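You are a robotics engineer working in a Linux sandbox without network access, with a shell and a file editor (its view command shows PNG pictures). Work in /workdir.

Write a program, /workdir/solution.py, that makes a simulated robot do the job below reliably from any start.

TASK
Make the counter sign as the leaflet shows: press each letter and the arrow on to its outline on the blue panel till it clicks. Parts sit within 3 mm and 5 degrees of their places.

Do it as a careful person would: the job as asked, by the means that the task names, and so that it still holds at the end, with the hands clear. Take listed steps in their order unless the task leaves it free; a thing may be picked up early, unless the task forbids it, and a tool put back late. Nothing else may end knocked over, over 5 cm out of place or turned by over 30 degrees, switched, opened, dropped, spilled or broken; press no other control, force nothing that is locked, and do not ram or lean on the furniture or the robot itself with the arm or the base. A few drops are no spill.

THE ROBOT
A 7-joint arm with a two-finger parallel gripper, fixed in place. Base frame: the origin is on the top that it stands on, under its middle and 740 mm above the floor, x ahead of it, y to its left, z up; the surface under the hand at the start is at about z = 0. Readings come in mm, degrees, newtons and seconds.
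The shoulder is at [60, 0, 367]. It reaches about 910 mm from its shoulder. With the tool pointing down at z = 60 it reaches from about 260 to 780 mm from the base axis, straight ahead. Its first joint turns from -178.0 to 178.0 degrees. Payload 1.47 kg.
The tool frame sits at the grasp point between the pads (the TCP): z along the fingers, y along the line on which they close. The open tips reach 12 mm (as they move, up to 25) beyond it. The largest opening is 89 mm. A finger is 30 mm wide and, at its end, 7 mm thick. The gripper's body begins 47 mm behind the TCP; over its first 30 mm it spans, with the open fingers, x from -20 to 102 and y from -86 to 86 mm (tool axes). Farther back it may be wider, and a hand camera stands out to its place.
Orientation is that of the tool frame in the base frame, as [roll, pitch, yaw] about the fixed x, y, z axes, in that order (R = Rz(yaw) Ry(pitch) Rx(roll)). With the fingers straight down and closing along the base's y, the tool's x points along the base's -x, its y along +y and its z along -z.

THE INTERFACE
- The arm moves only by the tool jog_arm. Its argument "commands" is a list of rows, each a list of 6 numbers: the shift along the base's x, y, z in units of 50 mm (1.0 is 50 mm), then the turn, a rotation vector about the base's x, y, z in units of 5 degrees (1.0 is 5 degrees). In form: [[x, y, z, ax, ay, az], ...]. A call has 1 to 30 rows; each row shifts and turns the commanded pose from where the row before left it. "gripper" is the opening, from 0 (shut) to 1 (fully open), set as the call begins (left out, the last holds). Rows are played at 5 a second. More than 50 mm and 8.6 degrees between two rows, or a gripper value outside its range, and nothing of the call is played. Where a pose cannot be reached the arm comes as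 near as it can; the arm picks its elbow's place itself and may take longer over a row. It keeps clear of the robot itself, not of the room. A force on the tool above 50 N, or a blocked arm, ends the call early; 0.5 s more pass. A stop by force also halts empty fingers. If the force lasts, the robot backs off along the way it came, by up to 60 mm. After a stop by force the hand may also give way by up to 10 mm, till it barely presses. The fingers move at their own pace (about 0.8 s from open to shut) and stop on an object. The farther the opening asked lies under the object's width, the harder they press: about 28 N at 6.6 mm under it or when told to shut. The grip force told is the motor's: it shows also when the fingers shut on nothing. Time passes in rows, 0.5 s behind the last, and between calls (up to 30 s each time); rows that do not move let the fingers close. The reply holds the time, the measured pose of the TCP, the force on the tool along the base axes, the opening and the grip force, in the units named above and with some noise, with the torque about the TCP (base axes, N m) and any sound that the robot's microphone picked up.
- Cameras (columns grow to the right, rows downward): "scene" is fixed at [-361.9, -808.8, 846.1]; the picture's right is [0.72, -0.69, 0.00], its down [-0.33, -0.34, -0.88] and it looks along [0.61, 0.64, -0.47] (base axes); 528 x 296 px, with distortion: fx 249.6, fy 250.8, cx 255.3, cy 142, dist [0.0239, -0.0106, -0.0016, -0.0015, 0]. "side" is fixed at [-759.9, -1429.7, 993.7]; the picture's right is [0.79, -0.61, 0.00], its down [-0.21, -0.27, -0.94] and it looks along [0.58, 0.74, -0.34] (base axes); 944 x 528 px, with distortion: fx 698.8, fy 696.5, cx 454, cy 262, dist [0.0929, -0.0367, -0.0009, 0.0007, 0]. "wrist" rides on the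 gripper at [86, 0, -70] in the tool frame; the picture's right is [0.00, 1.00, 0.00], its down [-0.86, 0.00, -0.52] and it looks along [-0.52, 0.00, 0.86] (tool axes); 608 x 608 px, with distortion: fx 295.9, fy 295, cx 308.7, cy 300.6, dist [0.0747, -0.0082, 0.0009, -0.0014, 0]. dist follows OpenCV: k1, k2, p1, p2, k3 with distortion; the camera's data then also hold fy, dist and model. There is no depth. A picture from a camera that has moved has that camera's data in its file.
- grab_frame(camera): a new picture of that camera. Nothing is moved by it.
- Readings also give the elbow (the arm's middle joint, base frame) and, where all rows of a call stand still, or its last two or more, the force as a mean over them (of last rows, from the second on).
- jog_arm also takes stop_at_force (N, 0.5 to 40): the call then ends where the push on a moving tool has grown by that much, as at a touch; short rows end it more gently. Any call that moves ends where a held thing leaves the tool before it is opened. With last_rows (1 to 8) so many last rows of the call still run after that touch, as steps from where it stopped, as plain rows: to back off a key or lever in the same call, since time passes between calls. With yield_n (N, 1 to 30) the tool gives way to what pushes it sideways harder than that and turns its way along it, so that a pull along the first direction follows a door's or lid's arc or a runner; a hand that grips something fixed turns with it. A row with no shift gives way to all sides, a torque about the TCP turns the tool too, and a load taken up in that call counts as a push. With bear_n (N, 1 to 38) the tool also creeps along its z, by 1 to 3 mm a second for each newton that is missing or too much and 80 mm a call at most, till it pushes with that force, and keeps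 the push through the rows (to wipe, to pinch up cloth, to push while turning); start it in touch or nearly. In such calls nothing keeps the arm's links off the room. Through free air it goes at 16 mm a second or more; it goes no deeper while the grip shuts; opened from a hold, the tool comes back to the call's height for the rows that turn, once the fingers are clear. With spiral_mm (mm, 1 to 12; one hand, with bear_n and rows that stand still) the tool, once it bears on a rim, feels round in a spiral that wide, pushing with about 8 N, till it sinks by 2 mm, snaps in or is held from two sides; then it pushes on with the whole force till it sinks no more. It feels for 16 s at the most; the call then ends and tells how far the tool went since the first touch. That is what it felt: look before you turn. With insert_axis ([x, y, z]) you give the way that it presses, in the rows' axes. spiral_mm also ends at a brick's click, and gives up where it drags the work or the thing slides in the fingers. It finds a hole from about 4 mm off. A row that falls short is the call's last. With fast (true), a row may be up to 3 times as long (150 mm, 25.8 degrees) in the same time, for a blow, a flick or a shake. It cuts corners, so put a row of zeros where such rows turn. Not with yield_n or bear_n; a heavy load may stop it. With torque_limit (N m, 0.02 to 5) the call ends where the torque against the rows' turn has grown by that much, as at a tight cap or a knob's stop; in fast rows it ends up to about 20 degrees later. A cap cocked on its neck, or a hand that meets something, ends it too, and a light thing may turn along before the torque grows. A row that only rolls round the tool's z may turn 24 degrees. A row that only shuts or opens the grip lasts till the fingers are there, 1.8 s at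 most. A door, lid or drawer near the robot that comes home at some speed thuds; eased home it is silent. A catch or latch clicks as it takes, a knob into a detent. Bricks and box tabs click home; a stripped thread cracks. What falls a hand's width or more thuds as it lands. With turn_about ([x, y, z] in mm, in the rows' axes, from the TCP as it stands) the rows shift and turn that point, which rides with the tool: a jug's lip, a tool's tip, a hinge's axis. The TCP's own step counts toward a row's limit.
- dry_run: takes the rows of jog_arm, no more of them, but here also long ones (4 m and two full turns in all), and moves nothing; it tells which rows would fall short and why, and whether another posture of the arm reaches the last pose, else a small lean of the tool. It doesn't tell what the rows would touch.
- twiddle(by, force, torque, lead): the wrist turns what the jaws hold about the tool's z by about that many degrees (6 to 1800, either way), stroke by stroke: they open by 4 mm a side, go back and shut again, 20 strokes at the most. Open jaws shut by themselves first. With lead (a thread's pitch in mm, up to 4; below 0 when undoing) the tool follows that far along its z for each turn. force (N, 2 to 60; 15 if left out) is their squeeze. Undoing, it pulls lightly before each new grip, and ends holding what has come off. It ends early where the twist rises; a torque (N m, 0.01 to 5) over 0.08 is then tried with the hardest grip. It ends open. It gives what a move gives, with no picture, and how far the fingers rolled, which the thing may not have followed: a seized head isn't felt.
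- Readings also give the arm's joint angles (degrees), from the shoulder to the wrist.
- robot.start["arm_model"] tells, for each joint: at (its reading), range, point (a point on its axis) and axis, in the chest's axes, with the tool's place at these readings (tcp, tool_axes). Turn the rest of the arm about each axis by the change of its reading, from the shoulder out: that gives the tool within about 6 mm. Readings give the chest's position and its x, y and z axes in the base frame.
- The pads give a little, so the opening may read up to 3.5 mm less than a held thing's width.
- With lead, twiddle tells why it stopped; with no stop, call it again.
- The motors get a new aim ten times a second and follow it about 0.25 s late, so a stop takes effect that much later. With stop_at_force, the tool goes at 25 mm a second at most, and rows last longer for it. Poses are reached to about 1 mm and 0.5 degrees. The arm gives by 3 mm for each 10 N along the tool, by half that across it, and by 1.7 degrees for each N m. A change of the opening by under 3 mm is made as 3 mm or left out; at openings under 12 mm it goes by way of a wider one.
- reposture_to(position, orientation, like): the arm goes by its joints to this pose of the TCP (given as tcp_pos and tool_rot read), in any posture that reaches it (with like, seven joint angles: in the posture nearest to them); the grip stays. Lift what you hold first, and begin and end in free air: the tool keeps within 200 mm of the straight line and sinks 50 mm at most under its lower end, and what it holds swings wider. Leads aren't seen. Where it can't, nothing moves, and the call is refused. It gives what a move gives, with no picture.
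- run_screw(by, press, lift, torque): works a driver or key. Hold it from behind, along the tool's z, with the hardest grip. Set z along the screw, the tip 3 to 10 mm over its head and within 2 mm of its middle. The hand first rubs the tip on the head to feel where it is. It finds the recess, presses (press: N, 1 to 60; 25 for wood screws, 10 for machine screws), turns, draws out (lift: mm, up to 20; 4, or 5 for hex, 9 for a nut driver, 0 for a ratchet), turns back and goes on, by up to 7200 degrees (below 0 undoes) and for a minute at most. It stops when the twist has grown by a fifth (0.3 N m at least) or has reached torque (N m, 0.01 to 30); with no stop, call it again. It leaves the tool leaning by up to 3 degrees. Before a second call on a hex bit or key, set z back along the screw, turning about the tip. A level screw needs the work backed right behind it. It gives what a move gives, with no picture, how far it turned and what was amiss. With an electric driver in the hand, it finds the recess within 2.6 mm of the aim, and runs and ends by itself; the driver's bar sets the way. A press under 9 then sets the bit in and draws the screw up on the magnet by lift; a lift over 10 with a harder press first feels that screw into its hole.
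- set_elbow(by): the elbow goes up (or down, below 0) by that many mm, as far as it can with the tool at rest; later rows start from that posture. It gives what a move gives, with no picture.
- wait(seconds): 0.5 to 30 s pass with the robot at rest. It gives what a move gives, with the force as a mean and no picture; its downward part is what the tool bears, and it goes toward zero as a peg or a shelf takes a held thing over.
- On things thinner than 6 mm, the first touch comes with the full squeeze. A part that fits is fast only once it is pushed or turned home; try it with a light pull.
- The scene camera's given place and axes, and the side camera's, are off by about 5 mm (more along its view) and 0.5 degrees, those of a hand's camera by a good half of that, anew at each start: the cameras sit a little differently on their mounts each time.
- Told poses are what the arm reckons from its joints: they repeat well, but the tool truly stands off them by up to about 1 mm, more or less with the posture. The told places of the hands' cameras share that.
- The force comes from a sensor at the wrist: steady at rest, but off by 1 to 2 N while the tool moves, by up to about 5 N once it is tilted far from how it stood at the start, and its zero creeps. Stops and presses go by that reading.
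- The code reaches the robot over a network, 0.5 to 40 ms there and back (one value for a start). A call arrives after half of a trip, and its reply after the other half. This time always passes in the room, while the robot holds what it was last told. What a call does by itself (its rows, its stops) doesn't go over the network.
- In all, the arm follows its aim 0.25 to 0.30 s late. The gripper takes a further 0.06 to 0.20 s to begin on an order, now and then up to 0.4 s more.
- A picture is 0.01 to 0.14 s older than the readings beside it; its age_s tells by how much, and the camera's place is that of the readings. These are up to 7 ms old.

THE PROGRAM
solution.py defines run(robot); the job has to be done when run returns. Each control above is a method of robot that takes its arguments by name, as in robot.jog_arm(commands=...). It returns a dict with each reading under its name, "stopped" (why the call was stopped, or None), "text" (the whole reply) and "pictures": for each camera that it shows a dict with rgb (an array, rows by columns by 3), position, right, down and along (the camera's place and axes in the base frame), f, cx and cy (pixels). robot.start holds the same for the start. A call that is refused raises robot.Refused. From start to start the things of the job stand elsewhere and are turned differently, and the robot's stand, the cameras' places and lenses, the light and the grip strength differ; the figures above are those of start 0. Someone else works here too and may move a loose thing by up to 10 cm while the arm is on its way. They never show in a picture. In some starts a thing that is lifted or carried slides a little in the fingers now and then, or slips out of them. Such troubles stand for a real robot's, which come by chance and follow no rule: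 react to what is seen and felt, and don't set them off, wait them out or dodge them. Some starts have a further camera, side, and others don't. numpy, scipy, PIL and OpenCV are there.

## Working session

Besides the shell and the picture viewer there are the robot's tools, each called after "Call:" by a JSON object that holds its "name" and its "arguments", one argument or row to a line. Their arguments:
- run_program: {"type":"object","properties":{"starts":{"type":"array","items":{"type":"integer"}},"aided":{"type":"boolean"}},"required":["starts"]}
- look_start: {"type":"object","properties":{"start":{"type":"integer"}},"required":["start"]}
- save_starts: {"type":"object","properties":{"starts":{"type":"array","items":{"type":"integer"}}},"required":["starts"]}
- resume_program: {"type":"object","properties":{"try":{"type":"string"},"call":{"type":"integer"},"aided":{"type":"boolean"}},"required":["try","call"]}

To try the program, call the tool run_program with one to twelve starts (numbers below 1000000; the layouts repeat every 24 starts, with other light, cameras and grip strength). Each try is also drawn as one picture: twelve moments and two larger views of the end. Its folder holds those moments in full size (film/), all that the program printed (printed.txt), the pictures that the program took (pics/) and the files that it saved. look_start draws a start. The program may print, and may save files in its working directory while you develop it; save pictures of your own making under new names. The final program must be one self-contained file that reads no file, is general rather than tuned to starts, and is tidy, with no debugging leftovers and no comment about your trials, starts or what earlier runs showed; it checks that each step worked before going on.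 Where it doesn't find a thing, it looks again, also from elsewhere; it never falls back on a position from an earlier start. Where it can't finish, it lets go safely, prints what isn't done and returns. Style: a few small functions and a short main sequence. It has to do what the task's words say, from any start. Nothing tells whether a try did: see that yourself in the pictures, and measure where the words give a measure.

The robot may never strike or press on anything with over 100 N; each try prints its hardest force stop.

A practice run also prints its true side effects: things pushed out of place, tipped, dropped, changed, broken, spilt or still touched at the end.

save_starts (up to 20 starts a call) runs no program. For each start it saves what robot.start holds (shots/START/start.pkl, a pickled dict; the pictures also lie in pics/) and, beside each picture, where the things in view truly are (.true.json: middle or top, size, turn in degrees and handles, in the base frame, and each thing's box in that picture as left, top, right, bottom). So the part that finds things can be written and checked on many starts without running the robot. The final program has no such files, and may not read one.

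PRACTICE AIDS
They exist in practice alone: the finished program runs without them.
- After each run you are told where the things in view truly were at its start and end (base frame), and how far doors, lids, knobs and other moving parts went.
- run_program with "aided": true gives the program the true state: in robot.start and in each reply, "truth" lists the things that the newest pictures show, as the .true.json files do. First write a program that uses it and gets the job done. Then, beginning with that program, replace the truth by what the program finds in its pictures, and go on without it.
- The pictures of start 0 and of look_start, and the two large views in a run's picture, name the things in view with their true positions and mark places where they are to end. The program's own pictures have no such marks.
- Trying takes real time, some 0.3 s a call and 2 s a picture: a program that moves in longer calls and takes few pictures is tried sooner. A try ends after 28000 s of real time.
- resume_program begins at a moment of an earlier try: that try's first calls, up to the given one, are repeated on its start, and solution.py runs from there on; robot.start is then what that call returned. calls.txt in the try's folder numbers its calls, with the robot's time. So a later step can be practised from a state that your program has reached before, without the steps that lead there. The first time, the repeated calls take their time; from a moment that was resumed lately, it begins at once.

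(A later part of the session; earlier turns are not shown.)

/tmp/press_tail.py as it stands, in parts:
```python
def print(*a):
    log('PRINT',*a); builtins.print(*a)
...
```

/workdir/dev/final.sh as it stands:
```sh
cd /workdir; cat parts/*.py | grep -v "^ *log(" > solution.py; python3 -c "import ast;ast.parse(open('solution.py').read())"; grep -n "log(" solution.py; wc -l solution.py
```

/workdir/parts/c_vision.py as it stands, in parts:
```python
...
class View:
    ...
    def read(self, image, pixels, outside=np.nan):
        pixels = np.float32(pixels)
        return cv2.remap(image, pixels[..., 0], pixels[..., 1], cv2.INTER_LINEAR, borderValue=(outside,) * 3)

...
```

Call:
{"name": "run_program", "arguments": {
  "starts": [6006,6030,6054,6001,6008,6016,6021,6011]
}}

```text
start 6006: the program ran to its end; ended at 458 s after 351 calls; force stops 0; side effects: none; picture: runs/039_start6006/film.png
truly, at the start (base frame, mm): blue sign panel middle [372.0, 46.0, 9.0], turned -33.0 degrees; letter p middle [563.0, 148.0, 17.0], turned 126.0 degrees; letter a middle [634.0, 101.0, 17.0], turned 159.0 degrees; letter y middle [267.0, -235.0, 17.0], turned 147.0 degrees; sign arrow middle [102.0, -205.0, 14.0], turned -45.0 degrees; letter h middle [546.0, 269.0, 16.0], turned 155.0 degrees; letter e middle [640.0, 302.0, 17.0], turned 152.0 degrees; letter r middle [144.0, -255.0, 14.0], turned -146.0 degrees; letter e middle [312.0, -174.0, 17.0], turned -148.0 degrees; right letter board middle [234.0, -207.0, 5.0], turned -142.0 degrees; counter sign leaflet middle [577.0, -193.0, 133.0], turned -140.0 degrees
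truly, at the end (base frame, mm): blue sign panel middle [372.0, 46.0, 9.0], turned -33.0 degrees; letter p middle [313.0, 132.0, 20.0], turned -33.0 degrees; letter a middle [367.0, 97.0, 20.0], turned -34.0 degrees; letter y middle [420.0, 62.0, 20.0], turned -33.0 degrees; sign arrow middle [474.0, 26.0, 20.0], turned -33.0 degrees; letter h middle [269.0, 65.0, 20.0], turned 147.0 degrees; letter e middle [323.0, 30.0, 20.0], turned -33.0 degrees; letter r middle [377.0, -6.0, 20.0], turned -33.0 degrees; letter e middle [430.0, -40.0, 20.0], turned -33.0 degrees; counter sign leaflet middle [577.0, -193.0, 133.0], turned -140.0 degrees; left letter board middle [612.0, 201.0, 5.0], turned -135.0 degrees; right letter board middle [234.0, -207.0, 5.0], turned -142.0 degrees
R: the fingers did not close on it
The sign is made: all parts have clicked home.

start 6030: the program ran to its end; ended at 424 s after 329 calls; force stops 1, the hardest at 50 N; side effects: none; picture: runs/039_start6030/film.png
truly, at the start (base frame, mm): blue sign panel middle [372.0, 46.0, 9.0], turned -33.0 degrees; letter p middle [563.0, 148.0, 17.0], turned 126.0 degrees; letter a middle [634.0, 101.0, 17.0], turned 159.0 degrees; letter y middle [267.0, -235.0, 17.0], turned 147.0 degrees; sign arrow middle [102.0, -205.0, 14.0], turned -45.0 degrees; letter h middle [546.0, 269.0, 16.0], turned 155.0 degrees; letter e middle [640.0, 302.0, 17.0], turned 152.0 degrees; letter r middle [144.0, -255.0, 14.0], turned -146.0 degrees; letter e middle [312.0, -174.0, 17.0], turned -148.0 degrees; counter sign leaflet middle [577.0, -193.0, 133.0], turned -140.0 degrees; left letter board middle [612.0, 202.0, 5.0], turned -135.0 degrees; right letter board middle [234.0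, -207.0, 5.0], turned -142.0 degrees
truly, at the end (base frame, mm): blue sign panel middle [372.0, 46.0, 9.0], turned -33.0 degrees; letter p middle [313.0, 132.0, 20.0], turned -33.0 degrees; letter a middle [367.0, 97.0, 20.0], turned -34.0 degrees; letter y middle [420.0, 62.0, 20.0], turned -33.0 degrees; sign arrow middle [474.0, 26.0, 20.0], turned -33.0 degrees; letter h middle [269.0, 65.0, 20.0], turned 147.0 degrees; letter e middle [323.0, 30.0, 20.0], turned -33.0 degrees; letter r middle [377.0, -6.0, 20.0], turned -33.0 degrees; letter e middle [430.0, -40.0, 20.0], turned -33.0 degrees; counter sign leaflet middle [577.0, -193.0, 133.0], turned -140.0 degrees; left letter board middle [612.0, 202.0, 5.0], turned -135.0 degrees; right letter board middle [234.0, -207.0, 5.0], turned -142.0 degrees
The sign is made: all parts have clicked home.

start 6054: the program ran to its end; ended at 417 s after 324 calls; force stops 1, the hardest at 50 N; side effects: none; picture: runs/039_start6054/film.png
truly, at the start (base frame, mm): blue sign panel middle [372.0, 46.0, 9.0], turned -33.0 degrees; letter p middle [563.0, 148.0, 17.0], turned 126.0 degrees; letter a middle [634.0, 101.0, 17.0], turned 159.0 degrees; letter y middle [267.0, -235.0, 17.0], turned 147.0 degrees; sign arrow middle [102.0, -205.0, 14.0], turned -45.0 degrees; letter h middle [546.0, 269.0, 16.0], turned 155.0 degrees; letter e middle [640.0, 302.0, 17.0], turned 152.0 degrees; letter r middle [144.0, -255.0, 14.0], turned -146.0 degrees; letter e middle [312.0, -174.0, 17.0], turned -148.0 degrees; counter sign leaflet middle [577.0, -193.0, 133.0], turned -140.0 degrees; left letter board middle [612.0, 202.0, 5.0], turned -135.0 degrees
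truly, at the end (base frame, mm): blue sign panel middle [372.0, 45.0, 9.0], turned -32.0 degrees; letter p middle [313.0, 131.0, 20.0], turned -32.0 degrees; letter a middle [367.0, 96.0, 20.0], turned -32.0 degrees; letter y middle [421.0, 62.0, 20.0], turned -32.0 degrees; sign arrow middle [475.0, 27.0, 20.0], turned -33.0 degrees; letter h middle [270.0, 63.0, 20.0], turned 148.0 degrees; letter e middle [324.0, 29.0, 20.0], turned -32.0 degrees; letter r middle [379.0, -6.0, 20.0], turned -32.0 degrees; letter e middle [432.0, -40.0, 20.0], turned -32.0 degrees; counter sign leaflet middle [577.0, -193.0, 133.0], turned -140.0 degrees; left letter board middle [612.0, 202.0, 5.0], turned -135.0 degrees; right letter board middle [234.0, -207.0, 5.0], turned -142.0 degrees
truly, parts that move: brown spares carton left wall turns from 90 (shut) to 0 (open) degrees: 2 at the start, 2 to 2 on the way, 2 at the end; brown spares carton back bottom flap turns from 90 (shut) to 0 (open) degrees: 0 at the start, 0 to 0 on the way, 0 at the end; brown spares carton left bottom flap turns from 90 (shut) to 0 (open) degrees: 0 at the start, 0 to 0 on the way, 0 at the end; brown spares carton back wall turns from 90 (shut) to 0 (open) degrees: 178 at the start, 178 to 178 on the way, 178 at the end
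The sign is made: all parts have clicked home.

start 6001: the program ran to its end; ended at 411 s after 333 calls; force stops 0; side effects: none; picture: runs/039_start6001/film.png
truly, at the start (base frame, mm): blue sign panel middle [451.0, -67.0, 9.0], turned 137.0 degrees; letter p middle [629.0, -223.0, 17.0], turned -140.0 degrees; letter a middle [556.0, -281.0, 17.0], turned 133.0 degrees; letter y middle [239.0, 11.0, 17.0], turned 69.0 degrees; sign arrow middle [222.0, 235.0, 17.0], turned -141.0 degrees; letter h middle [705.0, -247.0, 17.0], turned 130.0 degrees; letter e middle [670.0, -344.0, 17.0], turned -140.0 degrees; letter r middle [189.0, 70.0, 17.0], turned 131.0 degrees; letter e middle [270.0, 160.0, 17.0], turned 78.0 degrees; counter sign leaflet middle [314.0, -313.0, 133.0], turned 134.0 degrees; left letter board middle [618.0, -275.0, 5.0], turned 140.0 degrees
truly, at the end (base frame, mm): blue sign panel middle [451.0, -68.0, 9.0], turned 137.0 degrees; letter p middle [494.0, -162.0, 20.0], turned 137.0 degrees; letter a middle [447.0, -119.0, 20.0], turned 138.0 degrees; letter y middle [400.0, -75.0, 20.0], turned 137.0 degrees; sign arrow middle [353.0, -32.0, 20.0], turned 138.0 degrees; letter h middle [549.0, -103.0, 20.0], turned 137.0 degrees; letter e middle [502.0, -60.0, 20.0], turned 137.0 degrees; letter r middle [454.0, -16.0, 20.0], turned 137.0 degrees; letter e middle [408.0, 27.0, 20.0], turned 137.0 degrees; counter sign leaflet middle [314.0, -313.0, 133.0], turned 134.0 degrees; left letter board middle [618.0, -275.0, 5.0], turned 140.0 degrees; right letter board middle [227.0, 125.0, 5.0], turned 140.0 degrees
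truly, parts that move: brown spares carton left bottom flap turns from 90 (shut) to 0 (open) degrees: 0 at the start, 0 to 0 on the way, 0 at the end; brown spares carton front bottom flap turns from 90 (shut) to 0 (open) degrees: 0 at the start, 0 to 0 on the way, 0 at the end; brown spares carton back bottom flap turns from 90 (shut) to 0 (open) degrees: 0 at the start, 0 to 0 on the way, 0 at the end
E: the part slipped out of the fingers
The sign is made: all parts have clicked home.

start 6008: the program ran to its end; ended at 512 s after 410 calls; force stops 0; side effects: none; picture: runs/039_start6008/film.png
truly, at the start (base frame, mm): blue sign panel middle [520.0, -48.0, 9.0], turned 150.0 degrees; letter p middle [725.0, -176.0, 17.0], turned 166.0 degrees; letter a middle [640.0, -273.0, 17.0], turned 134.0 degrees; letter y middle [285.0, 27.0, 18.0], turned -170.0 degrees; sign arrow middle [359.0, 205.0, 17.0], turned 37.0 degrees; letter h middle [808.0, -284.0, 16.0], turned -151.0 degrees; letter e middle [715.0, -299.0, 17.0], turned 80.0 degrees; letter r middle [245.0, 132.0, 17.0], turned 130.0 degrees; letter e middle [370.0, 131.0, 17.0], turned 127.0 degrees; right letter board middle [308.0, 131.0, 5.0], turned 135.0 degrees; counter sign leaflet middle [307.0, -244.0, 133.0], turned 134.0 degrees
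truly, at the end (base frame, mm): blue sign panel middle [520.0, -48.0, 9.0], turned 150.0 degrees; letter p middle [583.0, -131.0, 20.0], turned 150.0 degrees; letter a middle [527.0, -99.0, 20.0], turned 151.0 degrees; letter y middle [472.0, -67.0, 20.0], turned 150.0 degrees; sign arrow middle [416.0, -35.0, 20.0], turned 150.0 degrees; letter h middle [623.0, -62.0, 20.0], turned 150.0 degrees; letter e middle [567.0, -30.0, 20.0], turned 150.0 degrees; letter r middle [511.0, 3.0, 20.0], turned 150.0 degrees; letter e middle [456.0, 34.0, 20.0], turned 150.0 degrees; counter sign leaflet middle [307.0, -244.0, 133.0], turned 134.0 degrees; right letter board middle [316.0, 133.0, 5.0], turned 138.0 degrees; left letter board middle [702.0, -267.0, 5.0], turned 141.0 degrees
truly, parts that move: brown spares carton left bottom flap turns from 90 (shut) to 0 (open) degrees: 0 at the start, 0 to 0 on the way, 0 at the end; brown spares carton back bottom flap turns from 90 (shut) to 0 (open) degrees: 0 at the start, 0 to 0 on the way, 0 at the end; brown spares carton right bottom flap turns from 90 (shut) to 0 (open) degrees: -0 at the start, -0 to -0 on the way, -0 at the end; brown spares carton front bottom flap turns from 90 (shut) to 0 (open) degrees: 0 at the start, 0 to 0 on the way, 0 at the end
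arrow: it cannot be seated as held
H: it cannot be seated as held
R: the part slipped out of the fingers
E: the fingers did not close on it
The sign is made: all parts have clicked home.

start 6016: the program ran to its end; ended at 434 s after 344 calls; force stops 0; side effects: none; picture: runs/039_start6016/film.png
truly, at the start (base frame, mm): blue sign panel middle [506.0, -139.0, 9.0], turned -42.0 degrees; letter p middle [694.0, -324.0, 17.0], turned -44.0 degrees; letter a middle [617.0, -407.0, 17.0], turned -80.0 degrees; letter y middle [264.0, -115.0, 14.0], turned -58.0 degrees; sign arrow middle [279.0, 88.0, 17.0], turned -112.0 degrees; letter h middle [766.0, -363.0, 17.0], turned -5.0 degrees; letter e middle [693.0, -471.0, 17.0], turned 77.0 degrees; letter r middle [219.0, 15.0, 17.0], turned 129.0 degrees; letter e middle [344.0, 12.0, 17.0], turned 126.0 degrees; right letter board middle [282.0, 13.0, 5.0], turned 134.0 degrees
truly, at the end (base frame, mm): blue sign panel middle [506.0, -139.0, 9.0], turned -42.0 degrees; letter p middle [462.0, -44.0, 20.0], turned -42.0 degrees; letter a middle [510.0, -87.0, 20.0], turned -43.0 degrees; letter y middle [557.0, -131.0, 20.0], turned -43.0 degrees; sign arrow middle [605.0, -174.0, 20.0], turned -43.0 degrees; letter h middle [408.0, -103.0, 20.0], turned 138.0 degrees; letter e middle [456.0, -147.0, 20.0], turned -42.0 degrees; letter r middle [504.0, -190.0, 20.0], turned -42.0 degrees; letter e middle [550.0, -233.0, 20.0], turned -42.0 degrees; counter sign leaflet middle [349.0, -392.0, 133.0], turned 136.0 degrees; right letter board middle [282.0, 13.0, 5.0], turned 134.0 degrees; left letter board middle [669.0, -369.0, 5.0], turned 138.0 degrees
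truly, parts that move: brown spares carton back bottom flap turns from 90 (shut) to 0 (open) degrees: 0 at the start, 0 to 0 on the way, 0 at the end; brown spares carton left bottom flap turns from 90 (shut) to 0 (open) degrees: 0 at the start, 0 to 0 on the way, 0 at the end; brown spares carton front bottom flap turns from 90 (shut) to 0 (open) degrees: 0 at the start, 0 to 0 on the way, 0 at the end
The sign is made: all parts have clicked home.

start 6021: the program ran to its end; ended at 509 s after 407 calls; force stops 0; side effects: none; picture: runs/039_start6021/film.png
truly, at the start (base frame, mm): blue sign panel middle [458.0, -80.0, 9.0], turned 133.0 degrees; letter p middle [666.0, -198.0, 17.0], turned 122.0 degrees; letter a middle [572.0, -317.0, 17.0], turned -14.0 degrees; letter y middle [226.0, 0.0, 17.0], turned -108.0 degrees; sign arrow middle [217.0, 179.0, 17.0], turned -42.0 degrees; letter h middle [744.0, -317.0, 17.0], turned -66.0 degrees; letter e middle [706.0, -383.0, 15.0], turned 128.0 degrees; letter r middle [190.0, 97.0, 17.0], turned 126.0 degrees; letter e middle [260.0, 72.0, 17.0], turned -75.0 degrees; counter sign leaflet middle [282.0, -279.0, 133.0], turned 137.0 degrees
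truly, at the end (base frame, mm): blue sign panel middle [458.0, -80.0, 9.0], turned 133.0 degrees; letter p middle [493.0, -178.0, 20.0], turned 133.0 degrees; letter a middle [450.0, -131.0, 20.0], turned 133.0 degrees; letter y middle [407.0, -84.0, 20.0], turned 133.0 degrees; sign arrow middle [363.0, -36.0, 20.0], turned 133.0 degrees; letter h middle [552.0, -124.0, 20.0], turned -47.0 degrees; letter e middle [509.0, -77.0, 20.0], turned 132.0 degrees; letter r middle [465.0, -29.0, 20.0], turned 133.0 degrees; letter e middle [422.0, 17.0, 20.0], turned 133.0 degrees; counter sign leaflet middle [282.0, -279.0, 133.0], turned 137.0 degrees; right letter board middle [253.0, 92.0, 5.0], turned 131.0 degrees; left letter board middle [656.0, -299.0, 5.0], turned 131.0 degrees
arrow: it is not seen in the fingers
H: the part slipped out of the fingers
E: the part slipped out of the fingers
The sign is made: all parts have clicked home.

start 6011: the program ran to its end; ended at 390 s after 317 calls; force stops 0; side effects: none; picture: runs/039_start6011/film.png
truly, at the start (base frame, mm): blue sign panel middle [506.0, -62.0, 9.0], turned 132.0 degrees; letter p middle [658.0, -203.0, 17.0], turned -127.0 degrees; letter a middle [604.0, -259.0, 17.0], turned -80.0 degrees; letter y middle [293.0, 53.0, 17.0], turned -161.0 degrees; sign arrow middle [319.0, 220.0, 17.0], turned -120.0 degrees; letter h middle [726.0, -152.0, 16.0], turned 4.0 degrees; letter e middle [681.0, -335.0, 17.0], turned 114.0 degrees; letter r middle [223.0, 92.0, 17.0], turned 135.0 degrees; letter e middle [387.0, 144.0, 17.0], turned 64.0 degrees; counter sign leaflet middle [276.0, -213.0, 133.0], turned 138.0 degrees; right letter board middle [301.0, 125.0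, 5.0], turned 136.0 degrees; left letter board middle [696.0, -258.0, 5.0], turned 135.0 degrees
truly, at the end (base frame, mm): blue sign panel middle [506.0, -62.0, 9.0], turned 132.0 degrees; letter p middle [540.0, -160.0, 20.0], turned 132.0 degrees; letter a middle [498.0, -112.0, 20.0], turned 132.0 degrees; letter y middle [455.0, -65.0, 20.0], turned 132.0 degrees; sign arrow middle [412.0, -17.0, 20.0], turned 132.0 degrees; letter h middle [600.0, -107.0, 20.0], turned -48.0 degrees; letter e middle [557.0, -59.0, 20.0], turned 132.0 degrees; letter r middle [514.0, -11.0, 20.0], turned 132.0 degrees; letter e middle [472.0, 36.0, 20.0], turned 132.0 degrees; counter sign leaflet middle [276.0, -213.0, 133.0], turned 138.0 degrees; left letter board middle [696.0, -258.0, 5.0], turned 135.0 degrees; right letter board middle [301.0, 125.0, 5.0], turned 136.0 degrees
The sign is made: all parts have clicked home.
```

```bash
cd /workdir && sh dev/final.sh; grep -E "leant|blocked|REFUSED|meet the robot" runs/039*/log.txt | cut -c1-330; python3 - <<'E'
import re,glob
for f in sorted(glob.glob('runs/039*/log.txt')):
    t=open(f).read(); qs=[list(map(int,m.split(','))) for m in re.findall(r' q=\[(.*?)\]',t)]
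    tight=[q for q in qs if q[3]>=168]
    print(f[9:-8],'repostures',t.count('] repo'),'set_elbow',t.count('] set_'),'tight',len(tight),'q3',(min(q[2] for q in tight),max(q[2] for q in tight)) if tight else None,'max q4',max(q[3] for q in qs))
E
```

```text
1363 solution.py
start6001 repostures 4 set_elbow 6 tight 22 q3 (-33, -1) max q4 175
start6006 repostures 6 set_elbow 9 tight 34 q3 (-17, 36) max q4 172
start6008 repostures 4 set_elbow 5 tight 10 q3 (9, 14) max q4 174
start6011 repostures 4 set_elbow 3 tight 7 q3 (1, 18) max q4 177
start6016 repostures 4 set_elbow 4 tight 10 q3 (-29, 14) max q4 173
start6021 repostures 5 set_elbow 13 tight 51 q3 (-16, 50) max q4 174
start6030 repostures 4 set_elbow 5 tight 19 q3 (-27, 24) max q4 176
start6054 repostures 6 set_elbow 4 tight 26 q3 (-24, 33) max q4 176
```

```bash
cd /workdir && sh dev/final.sh; awk 'length>120{print FNR": "length}' solution.py; grep -n -E "open\(|pickle|truth|import os|Spy" solution.py; diff dev/old/final_d.py solution.py; cp solution.py dev/old/final_e.py
```

```text
1363 solution.py
767,770c767,769
<     def raise_elbow(self, leaflet):
<         """Bring back an elbow that has swung aside, more strictly when it is near the leaflet."""
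<         near = leaflet_distance(self.elbow[None], leaflet)[0] < 160
<         for tolerance in (20, 20, 20) if near else (70,):
---
>     def raise_elbow(self, cramped):
>         """Bring back an elbow that has swung aside, more strictly where there is little room."""
>         for tolerance in (20, 20, 20) if cramped else (70,):
776c775,776
<         if self.hold is None and (self.stuck or np.abs(self.joints[[2, 4]]).max() > 65):
---
>         folded = limbs(goal)[2] < 200       # the wrist comes near the shoulder
>         if self.hold is None and (self.stuck or np.abs(self.joints[[2, 4]]).max() > (35 if folded else 65)):
783c783
<             self.raise_elbow(leaflet)
---
>             self.raise_elbow(folded or leaflet_distance(self.elbow[None], leaflet)[0] < 160)
```

Call:
{"name": "run_program", "arguments": {
  "starts": [7212,7213,7214,7215,7216,7217,7218,7219,7220,7221,7222,7223]
}}

```text
start 7212: the program ran to its end; ended at 394 s after 324 calls; force stops 0; side effects: none; picture: runs/040_start7212/film.png
truly, at the start (base frame, mm): blue sign panel middle [483.0, -97.0, 9.0], turned -40.0 degrees; letter p middle [688.0, -270.0, 17.0], turned 62.0 degrees; letter a middle [580.0, -319.0, 17.0], turned -2.0 degrees; letter y middle [234.0, -16.0, 14.0], turned -60.0 degrees; sign arrow middle [278.0, 176.0, 17.0], turned -101.0 degrees; letter h middle [764.0, -312.0, 17.0], turned -21.0 degrees; letter e middle [644.0, -395.0, 17.0], turned -161.0 degrees; letter r middle [209.0, 96.0, 17.0], turned 130.0 degrees; letter e middle [334.0, 95.0, 17.0], turned 127.0 degrees; counter sign leaflet middle [263.0, -242.0, 133.0], turned 134.0 degrees; right letter board middle [272.0, 95.0, 5.0], turned 135.0 degrees
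truly, at the end (base frame, mm): blue sign panel middle [483.0, -97.0, 9.0], turned -40.0 degrees; letter p middle [435.0, -5.0, 20.0], turned -40.0 degrees; letter a middle [484.0, -46.0, 20.0], turned -41.0 degrees; letter y middle [533.0, -87.0, 20.0], turned -40.0 degrees; sign arrow middle [582.0, -128.0, 20.0], turned -40.0 degrees; letter h middle [383.0, -66.0, 20.0], turned 140.0 degrees; letter e middle [432.0, -107.0, 20.0], turned -40.0 degrees; letter r middle [482.0, -149.0, 20.0], turned -40.0 degrees; letter e middle [531.0, -189.0, 20.0], turned -40.0 degrees; counter sign leaflet middle [263.0, -242.0, 133.0], turned 134.0 degrees; left letter board middle [674.0, -311.0, 5.0], turned 127.0 degrees; right letter board middle [272.0, 95.0, 5.0], turned 135.0 degrees
The sign is made: all parts have clicked home.

start 7213: the program ran to its end; ended at 435 s after 344 calls; force stops 1, the hardest at 50 N; side effects: none; picture: runs/040_start7213/film.png
truly, at the start (base frame, mm): blue sign panel middle [459.0, 36.0, 9.0], turned 125.0 degrees; letter p middle [646.0, -79.0, 17.0], turned -108.0 degrees; letter a middle [591.0, -216.0, 17.0], turned -132.0 degrees; letter y middle [248.0, 137.0, 17.0], turned -165.0 degrees; sign arrow middle [198.0, 298.0, 15.0], turned -105.0 degrees; letter h middle [691.0, -157.0, 17.0], turned 83.0 degrees; letter e middle [614.0, -313.0, 15.0], turned -165.0 degrees; letter r middle [191.0, 187.0, 17.0], turned -143.0 degrees; letter e middle [298.0, 188.0, 17.0], turned -126.0 degrees; counter sign leaflet middle [316.0, -229.0, 133.0], turned 127.0 degrees; left letter board middle [626.0, -186.0, 5.0], turned 137.0 degrees
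truly, at the end (base frame, mm): blue sign panel middle [459.0, 36.0, 9.0], turned 125.0 degrees; letter p middle [482.0, -65.0, 20.0], turned 125.0 degrees; letter a middle [445.0, -13.0, 20.0], turned 126.0 degrees; letter y middle [408.0, 39.0, 20.0], turned 125.0 degrees; sign arrow middle [371.0, 92.0, 20.0], turned 125.0 degrees; letter h middle [547.0, -19.0, 20.0], turned 125.0 degrees; letter e middle [510.0, 33.0, 20.0], turned 125.0 degrees; letter r middle [473.0, 86.0, 20.0], turned 125.0 degrees; letter e middle [436.0, 137.0, 20.0], turned 125.0 degrees; counter sign leaflet middle [316.0, -229.0, 133.0], turned 127.0 degrees; left letter board middle [626.0, -186.0, 5.0], turned 137.0 degrees; right letter board middle [237.0, 201.0, 5.0], turned 135.0 degrees
truly, parts that move: brown spares carton left bottom flap turns from 90 (shut) to 0 (open) degrees: 0 at the start, 0 to 0 on the way, 0 at the end; brown spares carton front bottom flap turns from 90 (shut) to 0 (open) degrees: 0 at the start, 0 to 0 on the way, 0 at the end; brown spares carton back bottom flap turns from 90 (shut) to 0 (open) degrees: 0 at the start, 0 to 0 on the way, 0 at the end
P: the part slipped out of the fingers
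The sign is made: all parts have clicked home.

start 7214: the program ran to its end; ended at 491 s after 381 calls; force stops 0; side effects: none; picture: runs/040_start7214/film.png
truly, at the start (base frame, mm): blue sign panel middle [522.0, -112.0, 9.0], turned -53.0 degrees; letter p middle [754.0, -202.0, 17.0], turned 68.0 degrees; letter a middle [671.0, -281.0, 17.0], turned 120.0 degrees; letter y middle [285.0, 28.0, 17.0], turned -123.0 degrees; sign arrow middle [349.0, 153.0, 17.0], turned 140.0 degrees; letter h middle [808.0, -335.0, 17.0], turned 64.0 degrees; letter e middle [725.0, -404.0, 17.0], turned 61.0 degrees; letter r middle [273.0, 112.0, 17.0], turned 127.0 degrees; letter e middle [398.0, 104.0, 17.0], turned 124.0 degrees; right letter board middle [336.0, 108.0, 5.0], turned 132.0 degrees; counter sign leaflet middle [380.0, -340.0, 133.0], turned 132.0 degrees
truly, at the end (base frame, mm): blue sign panel middle [523.0, -112.0, 9.0], turned -53.0 degrees; letter p middle [497.0, -11.0, 20.0], turned -53.0 degrees; letter a middle [535.0, -62.0, 20.0], turned -53.0 degrees; letter y middle [574.0, -113.0, 20.0], turned -53.0 degrees; sign arrow middle [612.0, -165.0, 20.0], turned -53.0 degrees; letter h middle [433.0, -59.0, 20.0], turned -53.0 degrees; letter e middle [471.0, -110.0, 20.0], turned -53.0 degrees; letter r middle [510.0, -162.0, 20.0], turned -53.0 degrees; letter e middle [548.0, -212.0, 20.0], turned -53.0 degrees; counter sign leaflet middle [380.0, -340.0, 133.0], turned 132.0 degrees; left letter board middle [732.0, -290.0, 5.0], turned 127.0 degrees; right letter board middle [336.0, 108.0, 5.0], turned 132.0 degrees
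truly, parts that move: brown spares carton left bottom flap turns from 90 (shut) to 0 (open) degrees: 0 at the start, 0 to 0 on the way, 0 at the end; brown spares carton back bottom flap turns from 90 (shut) to 0 (open) degrees: 0 at the start, 0 to 0 on the way, 0 at the end
H: the part slipped out of the fingers
The sign is made: all parts have clicked home.

start 7215: the program ran to its end; ended at 520 s after 417 calls; force stops 0; side effects: none; picture: runs/040_start7215/film.png
truly, at the start (base frame, mm): blue sign panel middle [540.0, 53.0, 9.0], turned -69.0 degrees; letter p middle [390.0, -117.0, 17.0], turned 140.0 degrees; letter a middle [226.0, -167.0, 17.0], turned 134.0 degrees; letter y middle [637.0, 264.0, 17.0], turned 52.0 degrees; sign arrow middle [762.0, 265.0, 17.0], turned 50.0 degrees; letter h middle [339.0, -172.0, 17.0], turned -77.0 degrees; letter e middle [288.0, -234.0, 14.0], turned -139.0 degrees; letter r middle [720.0, 330.0, 17.0], turned -25.0 degrees; letter e middle [700.0, 202.0, 17.0], turned 38.0 degrees; counter sign leaflet middle [336.0, 305.0, 133.0], turned 45.0 degrees; right letter board middle [700.0, 264.0, 5.0], turned 46.0 degrees
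truly, at the end (base frame, mm): blue sign panel middle [540.0, 53.0, 9.0], turned -69.0 degrees; letter p middle [543.0, 157.0, 20.0], turned -69.0 degrees; letter a middle [566.0, 97.0, 20.0], turned -70.0 degrees; letter y middle [588.0, 37.0, 20.0], turned -70.0 degrees; sign arrow middle [611.0, -23.0, 20.0], turned -69.0 degrees; letter h middle [469.0, 129.0, 20.0], turned -69.0 degrees; letter e middle [491.0, 69.0, 20.0], turned -69.0 degrees; letter r middle [514.0, 8.0, 20.0], turned -69.0 degrees; letter e middle [536.0, -51.0, 20.0], turned -69.0 degrees; right letter board middle [700.0, 264.0, 5.0], turned 46.0 degrees; counter sign leaflet middle [336.0, 305.0, 133.0], turned 45.0 degrees; left letter board middle [297.0, -112.0, 5.0], turned 52.0 degrees
truly, parts that move: brown spares carton left bottom flap turns from 90 (shut) to 0 (open) degrees: 0 at the start, 0 to 0 on the way, 0 at the end; brown spares carton front bottom flap turns from 90 (shut) to 0 (open) degrees: 0 at the start, 0 to 0 on the way, 0 at the end; brown spares carton back bottom flap turns from 90 (shut) to 0 (open) degrees: 0 at the start, 0 to 0 on the way, 0 at the end
P: the part slipped out of the fingers
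A: the part slipped out of the fingers
A: the part slipped out of the fingers
A: the fingers met something beside it
R: the part slipped out of the fingers
The sign is made: all parts have clicked home.

start 7216: the program ran to its end; ended at 407 s after 334 calls; force stops 0; side effects: none; picture: runs/040_start7216/film.png
truly, at the start (base frame, mm): blue sign panel middle [506.0, -139.0, 9.0], turned -42.0 degrees; letter p middle [694.0, -324.0, 17.0], turned -44.0 degrees; letter a middle [617.0, -407.0, 17.0], turned -80.0 degrees; letter y middle [264.0, -115.0, 14.0], turned -58.0 degrees; sign arrow middle [279.0, 88.0, 17.0], turned -112.0 degrees; letter h middle [766.0, -363.0, 17.0], turned -5.0 degrees; letter e middle [693.0, -471.0, 17.0], turned 77.0 degrees; letter r middle [219.0, 15.0, 17.0], turned 129.0 degrees; letter e middle [344.0, 11.0, 17.0], turned 126.0 degrees; right letter board middle [282.0, 13.0, 5.0], turned 134.0 degrees
truly, at the end (base frame, mm): blue sign panel middle [506.0, -139.0, 9.0], turned -42.0 degrees; letter p middle [462.0, -45.0, 20.0], turned -42.0 degrees; letter a middle [509.0, -88.0, 20.0], turned -42.0 degrees; letter y middle [557.0, -131.0, 20.0], turned -42.0 degrees; sign arrow middle [604.0, -175.0, 20.0], turned -42.0 degrees; letter h middle [408.0, -105.0, 20.0], turned 138.0 degrees; letter e middle [455.0, -148.0, 20.0], turned -42.0 degrees; letter r middle [504.0, -191.0, 20.0], turned -42.0 degrees; letter e middle [550.0, -234.0, 20.0], turned -42.0 degrees; counter sign leaflet middle [348.0, -392.0, 133.0], turned 136.0 degrees; right letter board middle [282.0, 13.0, 5.0], turned 134.0 degrees; left letter board middle [669.0, -370.0, 5.0], turned 138.0 degrees
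truly, parts that move: brown spares carton back bottom flap turns from 90 (shut) to 0 (open) degrees: 0 at the start, 0 to 0 on the way, 0 at the end; brown spares carton left bottom flap turns from 90 (shut) to 0 (open) degrees: 0 at the start, 0 to 0 on the way, 0 at the end; brown spares carton front bottom flap turns from 90 (shut) to 0 (open) degrees: 0 at the start, 0 to 0 on the way, 0 at the end
The sign is made: all parts have clicked home.

start 7217: the program ran to its end; ended at 412 s after 324 calls; force stops 0; side effects: none; picture: runs/040_start7217/film.png
truly, at the start (base frame, mm): blue sign panel middle [391.0, 311.0, 9.0], turned -179.0 degrees; letter p middle [625.0, 389.0, 17.0], turned -110.0 degrees; letter a middle [597.0, 259.0, 17.0], turned 29.0 degrees; letter y middle [169.0, 266.0, 17.0], turned -174.0 degrees; sign arrow middle [35.0, 379.0, 17.0], turned 138.0 degrees; letter h middle [733.0, 399.0, 16.0], turned -64.0 degrees; letter e middle [679.0, 269.0, 17.0], turned -79.0 degrees; letter r middle [92.0, 290.0, 17.0], turned -137.0 degrees; letter e middle [171.0, 409.0, 15.0], turned 168.0 degrees; right letter board middle [125.0, 310.0, 5.0], turned -180.0 degrees
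truly, at the end (base frame, mm): blue sign panel middle [391.0, 311.0, 9.0], turned -179.0 degrees; letter p middle [488.0, 273.0, 20.0], turned -179.0 degrees; letter a middle [424.0, 272.0, 20.0], turned -179.0 degrees; letter y middle [360.0, 271.0, 20.0], turned -178.0 degrees; sign arrow middle [295.0, 269.0, 20.0], turned -179.0 degrees; letter h middle [486.0, 353.0, 20.0], turned 1.0 degrees; letter e middle [422.0, 352.0, 20.0], turned -179.0 degrees; letter r middle [357.0, 351.0, 20.0], turned -179.0 degrees; letter e middle [294.0, 349.0, 20.0], turned -179.0 degrees; counter sign leaflet middle [449.0, 60.0, 133.0], turned -174.0 degrees; right letter board middle [125.0, 310.0, 5.0], turned -180.0 degrees; left letter board middle [679.0, 307.0, 5.0], turned 175.0 degrees
truly, parts that move: brown spares carton back bottom flap turns from 90 (shut) to 0 (open) degrees: 0 at the start, 0 to 0 on the way, 0 at the end
The sign is made: all parts have clicked home.

start 7218: the program ran to its end; ended at 428 s after 325 calls; force stops 0; side effects: none; picture: runs/040_start7218/film.png
truly, at the start (base frame, mm): blue sign panel middle [513.0, 1.0, 9.0], turned -153.0 degrees; letter p middle [637.0, -137.0, 17.0], turned 124.0 degrees; letter a middle [574.0, -205.0, 17.0], turned -35.0 degrees; letter y middle [287.0, 71.0, 17.0], turned 78.0 degrees; sign arrow middle [290.0, 229.0, 17.0], turned 43.0 degrees; letter h middle [677.0, -208.0, 17.0], turned 57.0 degrees; letter e middle [636.0, -306.0, 17.0], turned 110.0 degrees; letter r middle [218.0, 212.0, 17.0], turned 44.0 degrees; letter e middle [379.0, 179.0, 17.0], turned 153.0 degrees; counter sign leaflet middle [305.0, -259.0, 133.0], turned 138.0 degrees;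 left letter board middle [650.0, -226.0, 5.0], turned 138.0 degrees
truly, at the end (base frame, mm): blue sign panel middle [513.0, 1.0, 9.0], turned -153.0 degrees; letter p middle [617.0, 9.0, 20.0], turned -153.0 degrees; letter a middle [560.0, -20.0, 20.0], turned -152.0 degrees; letter y middle [504.0, -50.0, 20.0], turned -152.0 degrees; sign arrow middle [446.0, -79.0, 20.0], turned -152.0 degrees; letter h middle [580.0, 80.0, 20.0], turned 27.0 degrees; letter e middle [523.0, 51.0, 20.0], turned -153.0 degrees; letter r middle [466.0, 21.0, 20.0], turned -153.0 degrees; letter e middle [410.0, -8.0, 20.0], turned -153.0 degrees; left letter board middle [650.0, -226.0, 5.0], turned 138.0 degrees; counter sign leaflet middle [305.0, -259.0, 133.0], turned 138.0 degrees; right letter board middle [271.0, 164.0, 5.0], turned 134.0 degrees
The sign is made: all parts have clicked home.

start 7219: the program ran to its end; ended at 392 s after 320 calls; force stops 1, the hardest at 50 N; side effects: none; picture: runs/040_start7219/film.png
truly, at the start (base frame, mm): blue sign panel middle [502.0, -64.0, 9.0], turned 135.0 degrees; letter p middle [808.0, -274.0, 17.0], turned 36.0 degrees; letter a middle [615.0, -292.0, 17.0], turned 45.0 degrees; letter y middle [330.0, 59.0, 17.0], turned -15.0 degrees; sign arrow middle [289.0, 218.0, 17.0], turned 176.0 degrees; letter h middle [771.0, -204.0, 17.0], turned 141.0 degrees; letter e middle [680.0, -344.0, 17.0], turned -152.0 degrees; letter r middle [268.0, 121.0, 17.0], turned -59.0 degrees; letter e middle [407.0, 96.0, 16.0], turned 127.0 degrees; right letter board middle [308.0, 131.0, 5.0], turned 135.0 degrees; counter sign leaflet middle [321.0, -226.0, 133.0], turned 139.0 degrees
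truly, at the end (base frame, mm): blue sign panel middle [503.0, -64.0, 9.0], turned 135.0 degrees; letter p middle [542.0, -160.0, 20.0], turned 135.0 degrees; letter a middle [497.0, -115.0, 20.0], turned 136.0 degrees; letter y middle [452.0, -70.0, 20.0], turned 135.0 degrees; sign arrow middle [406.0, -24.0, 20.0], turned 135.0 degrees; letter h middle [599.0, -104.0, 20.0], turned 135.0 degrees; letter e middle [553.0, -59.0, 20.0], turned 135.0 degrees; letter r middle [508.0, -13.0, 20.0], turned 135.0 degrees; letter e middle [463.0, 32.0, 20.0], turned 135.0 degrees; counter sign leaflet middle [321.0, -226.0, 133.0], turned 139.0 degrees; left letter board middle [704.0, -260.0, 5.0], turned 139.0 degrees; right letter board middle [308.0, 131.0, 5.0], turned 135.0 degrees
truly, parts that move: brown spares carton left bottom flap turns from 90 (shut) to 0 (open) degrees: 0 at the start, 0 to 0 on the way, 0 at the end; brown spares carton front bottom flap turns from 90 (shut) to 0 (open) degrees: 0 at the start, 0 to 0 on the way, 0 at the end; brown spares carton back bottom flap turns from 90 (shut) to 0 (open) degrees: 0 at the start, 0 to 0 on the way, 0 at the end
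The sign is made: all parts have clicked home.

start 7220: the program ran to its end; ended at 422 s after 339 calls; force stops 0; side effects: none; picture: runs/040_start7220/film.png
truly, at the start (base frame, mm): blue sign panel middle [537.0, -99.0, 9.0], turned 135.0 degrees; letter p middle [672.0, -235.0, 17.0], turned -66.0 degrees; letter a middle [631.0, -317.0, 17.0], turned 179.0 degrees; letter y middle [280.0, 25.0, 17.0], turned 94.0 degrees; sign arrow middle [327.0, 135.0, 17.0], turned -31.0 degrees; letter h middle [768.0, -305.0, 17.0], turned 5.0 degrees; letter e middle [708.0, -405.0, 15.0], turned -135.0 degrees; letter r middle [248.0, 121.0, 17.0], turned 120.0 degrees; letter e middle [396.0, 73.0, 17.0], turned 48.0 degrees; right letter board middle [310.0, 109.0, 5.0], turned 125.0 degrees
truly, at the end (base frame, mm): blue sign panel middle [537.0, -99.0, 9.0], turned 135.0 degrees; letter p middle [577.0, -195.0, 20.0], turned 135.0 degrees; letter a middle [532.0, -150.0, 20.0], turned 135.0 degrees; letter y middle [486.0, -105.0, 20.0], turned 135.0 degrees; sign arrow middle [441.0, -59.0, 20.0], turned 135.0 degrees; letter h middle [634.0, -139.0, 20.0], turned -45.0 degrees; letter e middle [588.0, -93.0, 20.0], turned 135.0 degrees; letter r middle [542.0, -47.0, 20.0], turned 135.0 degrees; letter e middle [498.0, -3.0, 20.0], turned 135.0 degrees; counter sign leaflet middle [357.0, -275.0, 133.0], turned 134.0 degrees; left letter board middle [732.0, -293.0, 5.0], turned 135.0 degrees; right letter board middle [309.0, 110.0, 5.0], turned 125.0 degrees
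R: the part slipped out of the fingers
The sign is made: all parts have clicked home.

start 7221: the program ran to its end; ended at 437 s after 352 calls; force stops 0; side effects: none; picture: runs/040_start7221/film.png
truly, at the start (base frame, mm): blue sign panel middle [458.0, -80.0, 9.0], turned 133.0 degrees; letter p middle [666.0, -198.0, 17.0], turned 122.0 degrees; letter a middle [572.0, -317.0, 17.0], turned -14.0 degrees; letter y middle [226.0, 0.0, 17.0], turned -108.0 degrees; sign arrow middle [217.0, 179.0, 17.0], turned -42.0 degrees; letter h middle [744.0, -317.0, 17.0], turned -66.0 degrees; letter e middle [706.0, -383.0, 15.0], turned 128.0 degrees; letter r middle [190.0, 97.0, 17.0], turned 126.0 degrees; letter e middle [260.0, 72.0, 17.0], turned -75.0 degrees; right letter board middle [253.0, 92.0, 5.0], turned 131.0 degrees
truly, at the end (base frame, mm): blue sign panel middle [458.0, -80.0, 9.0], turned 133.0 degrees; letter p middle [493.0, -178.0, 20.0], turned 133.0 degrees; letter a middle [450.0, -131.0, 20.0], turned 133.0 degrees; letter y middle [407.0, -84.0, 20.0], turned 133.0 degrees; sign arrow middle [363.0, -36.0, 20.0], turned 132.0 degrees; letter h middle [552.0, -124.0, 20.0], turned -47.0 degrees; letter e middle [509.0, -77.0, 20.0], turned 133.0 degrees; letter r middle [465.0, -29.0, 20.0], turned 133.0 degrees; letter e middle [422.0, 18.0, 20.0], turned 133.0 degrees; counter sign leaflet middle [282.0, -279.0, 133.0], turned 137.0 degrees; right letter board middle [253.0, 92.0, 5.0], turned 131.0 degrees; left letter board middle [656.0, -299.0, 5.0], turned 131.0 degrees
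truly, parts that move: brown spares carton left bottom flap turns from 90 (shut) to 0 (open) degrees: 0 at the start, 0 to 0 on the way, 0 at the end; brown spares carton back bottom flap turns from 90 (shut) to 0 (open) degrees: 0 at the start, 0 to 0 on the way, 0 at the end
The sign is made: all parts have clicked home.

start 7222: the program ran to its end; ended at 414 s after 343 calls; force stops 0; side effects: none; picture: runs/040_start7222/film.png
truly, at the start (base frame, mm): blue sign panel middle [249.0, 322.0, 9.0], turned 7.0 degrees; letter p middle [211.0, 500.0, 17.0], turned -21.0 degrees; letter a middle [287.0, 526.0, 17.0], turned 157.0 degrees; letter y middle [344.0, 71.0, 17.0], turned -79.0 degrees; sign arrow middle [333.0, -68.0, 16.0], turned -89.0 degrees; letter h middle [307.0, 640.0, 17.0], turned -41.0 degrees; letter e middle [373.0, 629.0, 17.0], turned -11.0 degrees; letter r middle [329.0, -1.0, 17.0], turned 87.0 degrees; letter e middle [221.0, 93.0, 17.0], turned -54.0 degrees; counter sign leaflet middle [536.0, 355.0, 133.0], turned -93.0 degrees; right letter board middle [304.0, 23.0, 5.0], turned -85.0 degrees
truly, at the end (base frame, mm): blue sign panel middle [249.0, 322.0, 9.0], turned 7.0 degrees; letter p middle [148.0, 350.0, 20.0], turned 7.0 degrees; letter a middle [212.0, 358.0, 20.0], turned 7.0 degrees; letter y middle [276.0, 366.0, 20.0], turned 6.0 degrees; sign arrow middle [340.0, 374.0, 20.0], turned 7.0 degrees; letter h middle [158.0, 271.0, 20.0], turned 7.0 degrees; letter e middle [222.0, 279.0, 20.0], turned 7.0 degrees; letter r middle [286.0, 287.0, 20.0], turned 7.0 degrees; letter e middle [349.0, 294.0, 20.0], turned 7.0 degrees; counter sign leaflet middle [536.0, 355.0, 133.0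], turned -93.0 degrees; left letter board middle [293.0, 571.0, 5.0], turned -98.0 degrees; right letter board middle [304.0, 23.0, 5.0], turned -85.0 degrees
R: the part slipped out of the fingers
The sign is made: all parts have clicked home.

start 7223: the program ran to its end; ended at 421 s after 348 calls; force stops 0; side effects: none; picture: runs/040_start7223/film.png
truly, at the start (base frame, mm): blue sign panel middle [310.0, -400.0, 9.0], turned 90.0 degrees; letter p middle [399.0, -593.0, 15.0], turned -62.0 degrees; letter a middle [244.0, -643.0, 17.0], turned 93.0 degrees; letter y middle [208.0, -166.0, 13.0], turned -6.0 degrees; sign arrow middle [352.0, -50.0, 17.0], turned 106.0 degrees; letter h middle [382.0, -763.0, 17.0], turned 20.0 degrees; letter e middle [265.0, -738.0, 17.0], turned -138.0 degrees; letter r middle [362.0, -145.0, 17.0], turned 24.0 degrees; letter e middle [336.0, -217.0, 17.0], turned -73.0 degrees; right letter board middle [310.0, -125.0, 5.0], turned 90.0 degrees
truly, at the end (base frame, mm): blue sign panel middle [310.0, -400.0, 9.0], turned 90.0 degrees; letter p middle [270.0, -496.0, 20.0], turned 90.0 degrees; letter a middle [270.0, -432.0, 20.0], turned 90.0 degrees; letter y middle [270.0, -368.0, 20.0], turned 90.0 degrees; sign arrow middle [270.0, -304.0, 20.0], turned 90.0 degrees; letter h middle [350.0, -496.0, 20.0], turned -90.0 degrees; letter e middle [350.0, -432.0, 20.0], turned 90.0 degrees; letter r middle [350.0, -367.0, 20.0], turned 90.0 degrees; letter e middle [350.0, -304.0, 20.0], turned 90.0 degrees; counter sign leaflet middle [77.0, -479.0, 133.0], turned 95.0 degrees; left letter board middle [299.0, -668.0, 5.0], turned 88.0 degrees; right letter board middle [310.0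, -125.0, 5.0], turned 90.0 degrees
truly, parts that move: brown spares carton left bottom flap turns from 90 (shut) to 0 (open) degrees: 0 at the start, 0 to 0 on the way, 0 at the end; brown spares carton back bottom flap turns from 90 (shut) to 0 (open) degrees: 0 at the start, 0 to 0 on the way, 0 at the end
H: the fingers did not close on it
The sign is made: all parts have clicked home.
```

```bash
cd /workdir && cmp solution.py dev/old/final_e.py && cmp solution.py runs/040_start7212/solution.py && echo "tested file is in place"; cat > /tmp/end3.py <<'E'
import numpy as np
D={
7212:((483,-97,-40),[(435,-5,-40),(484,-46,-41),(533,-87,-40),(582,-128,-40),(383,-66,140),(432,-107,-40),(482,-149,-40),(531,-189,-40)]),
7213:((459,36,125),[(482,-65,125),(445,-13,126),(408,39,125),(371,92,125),(547,-19,125),(510,33,125),(473,86,125),(436,137,125)]),
7214:((523,-112,-53),[(497,-11,-53),(535,-62,-53),(574,-113,-53),(612,-165,-53),(433,-59,-53),(471,-110,-53),(510,-162,-53),(548,-212,-53)]),
7215:((540,53,-69),[(543,157,-69),(566,97,-70),(588,37,-70),(611,-23,-69),(469,129,-69),(491,69,-69),(514,8,-69),(536,-51,-69)]),
7216:((506,-139,-42),[(462,-45,-42),(509,-88,-42),(557,-131,-42),(604,-175,-42),(408,-105,138),(455,-148,-42),(504,-191,-42),(550,-234,-42)]),
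7217:((391,311,-179),[(488,273,-179),(424,272,-179),(360,271,-178),(295,269,-179),(486,353,1),(422,352,-179),(357,351,-179),(294,349,-179)]),
7218:((513,1,-153),[(617,9,-153),(560,-20,-152),(504,-50,-152),(446,-79,-152),(580,80,27),(523,51,-153),(466,21,-153),(410,-8,-153)]),
7219:((503,-64,135),[(542,-160,135),(497,-115,136),(452,-70,135),(406,-24,135),(599,-104,135),(553,-59,135),(508,-13,135),(463,32,135)]),
7220:((537,-99,135),[(577,-195,135),(532,-150,135),(486,-105,135),(441,-59,135),(634,-139,-45),(588,-93,135),(542,-47,135),(498,-3,135)]),
7221:((458,-80,133),[(493,-178,133),(450,-131,133),(407,-84,133),(363,-36,132),(552,-124,-47),(509,-77,133),(465,-29,133),(422,18,133)]),
7222:((249,322,7),[(148,350,7),(212,358,7),(276,366,6),(340,374,7),(158,271,7),(222,279,7),(286,287,7),(349,294,7)]),
7223:((310,-400,90),[(270,-496,90),(270,-432,90),(270,-368,90),(270,-304,90),(350,-496,-90),(350,-432,90),(350,-367,90),(350,-304,90)]),
}
E
sed -n '/^S=/,$p' /tmp/end.py >> /tmp/end3.py; python3 /tmp/end3.py
```

```text
tested file is in place
7212 0.8 1
7213 0.9 1
7214 1.1 0
7215 1.1 1
7216 1.2 0
7217 0.7 1
7218 1.6 1
7219 1.1 1
7220 0.9 0
7221 1.3 1
7222 0.9 1
7223 0.5 0
```

View /workdir/runs/040_start7215/film.png

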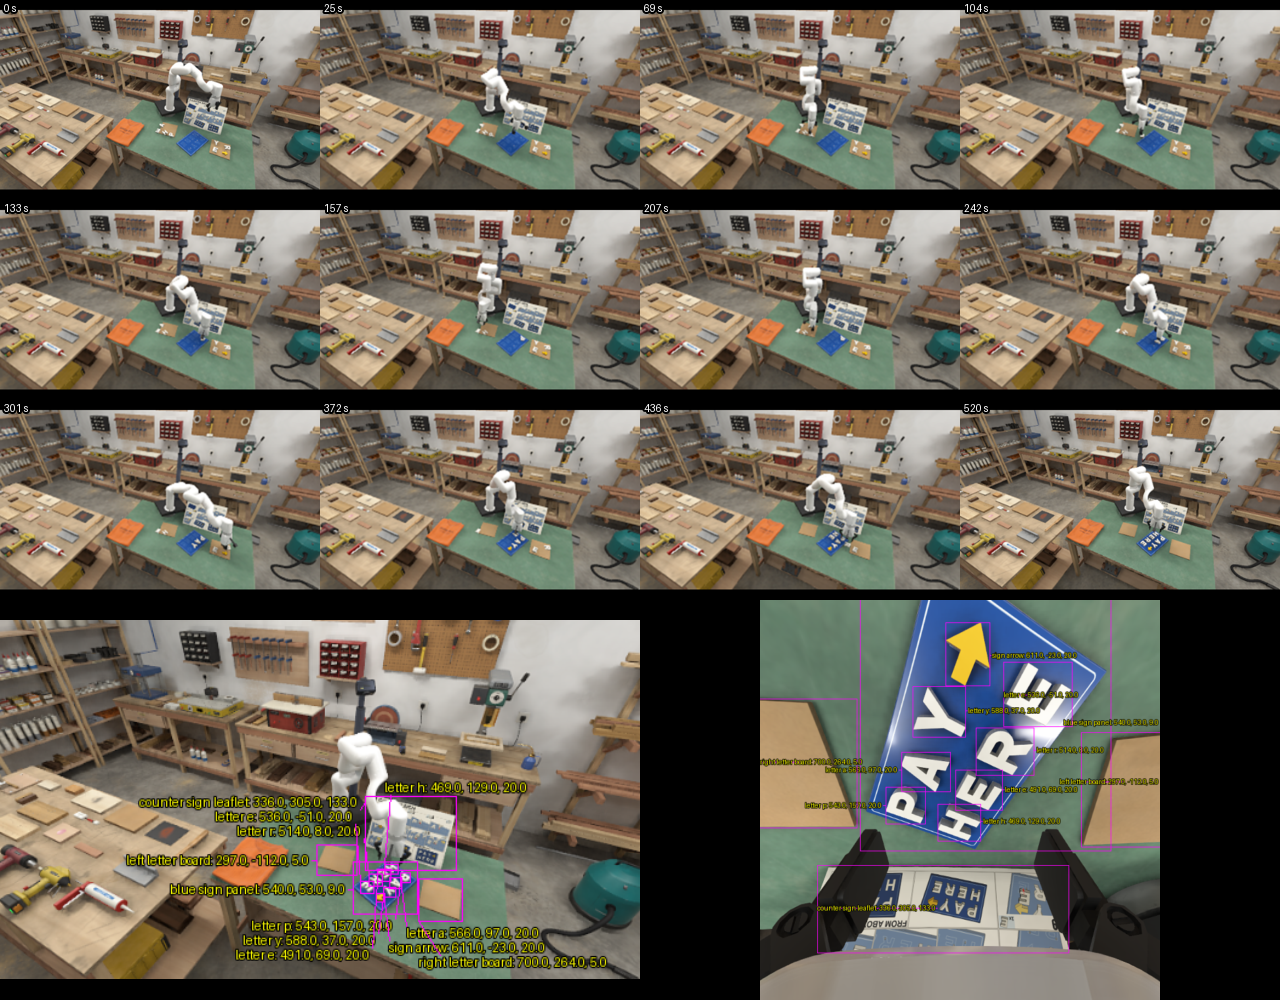

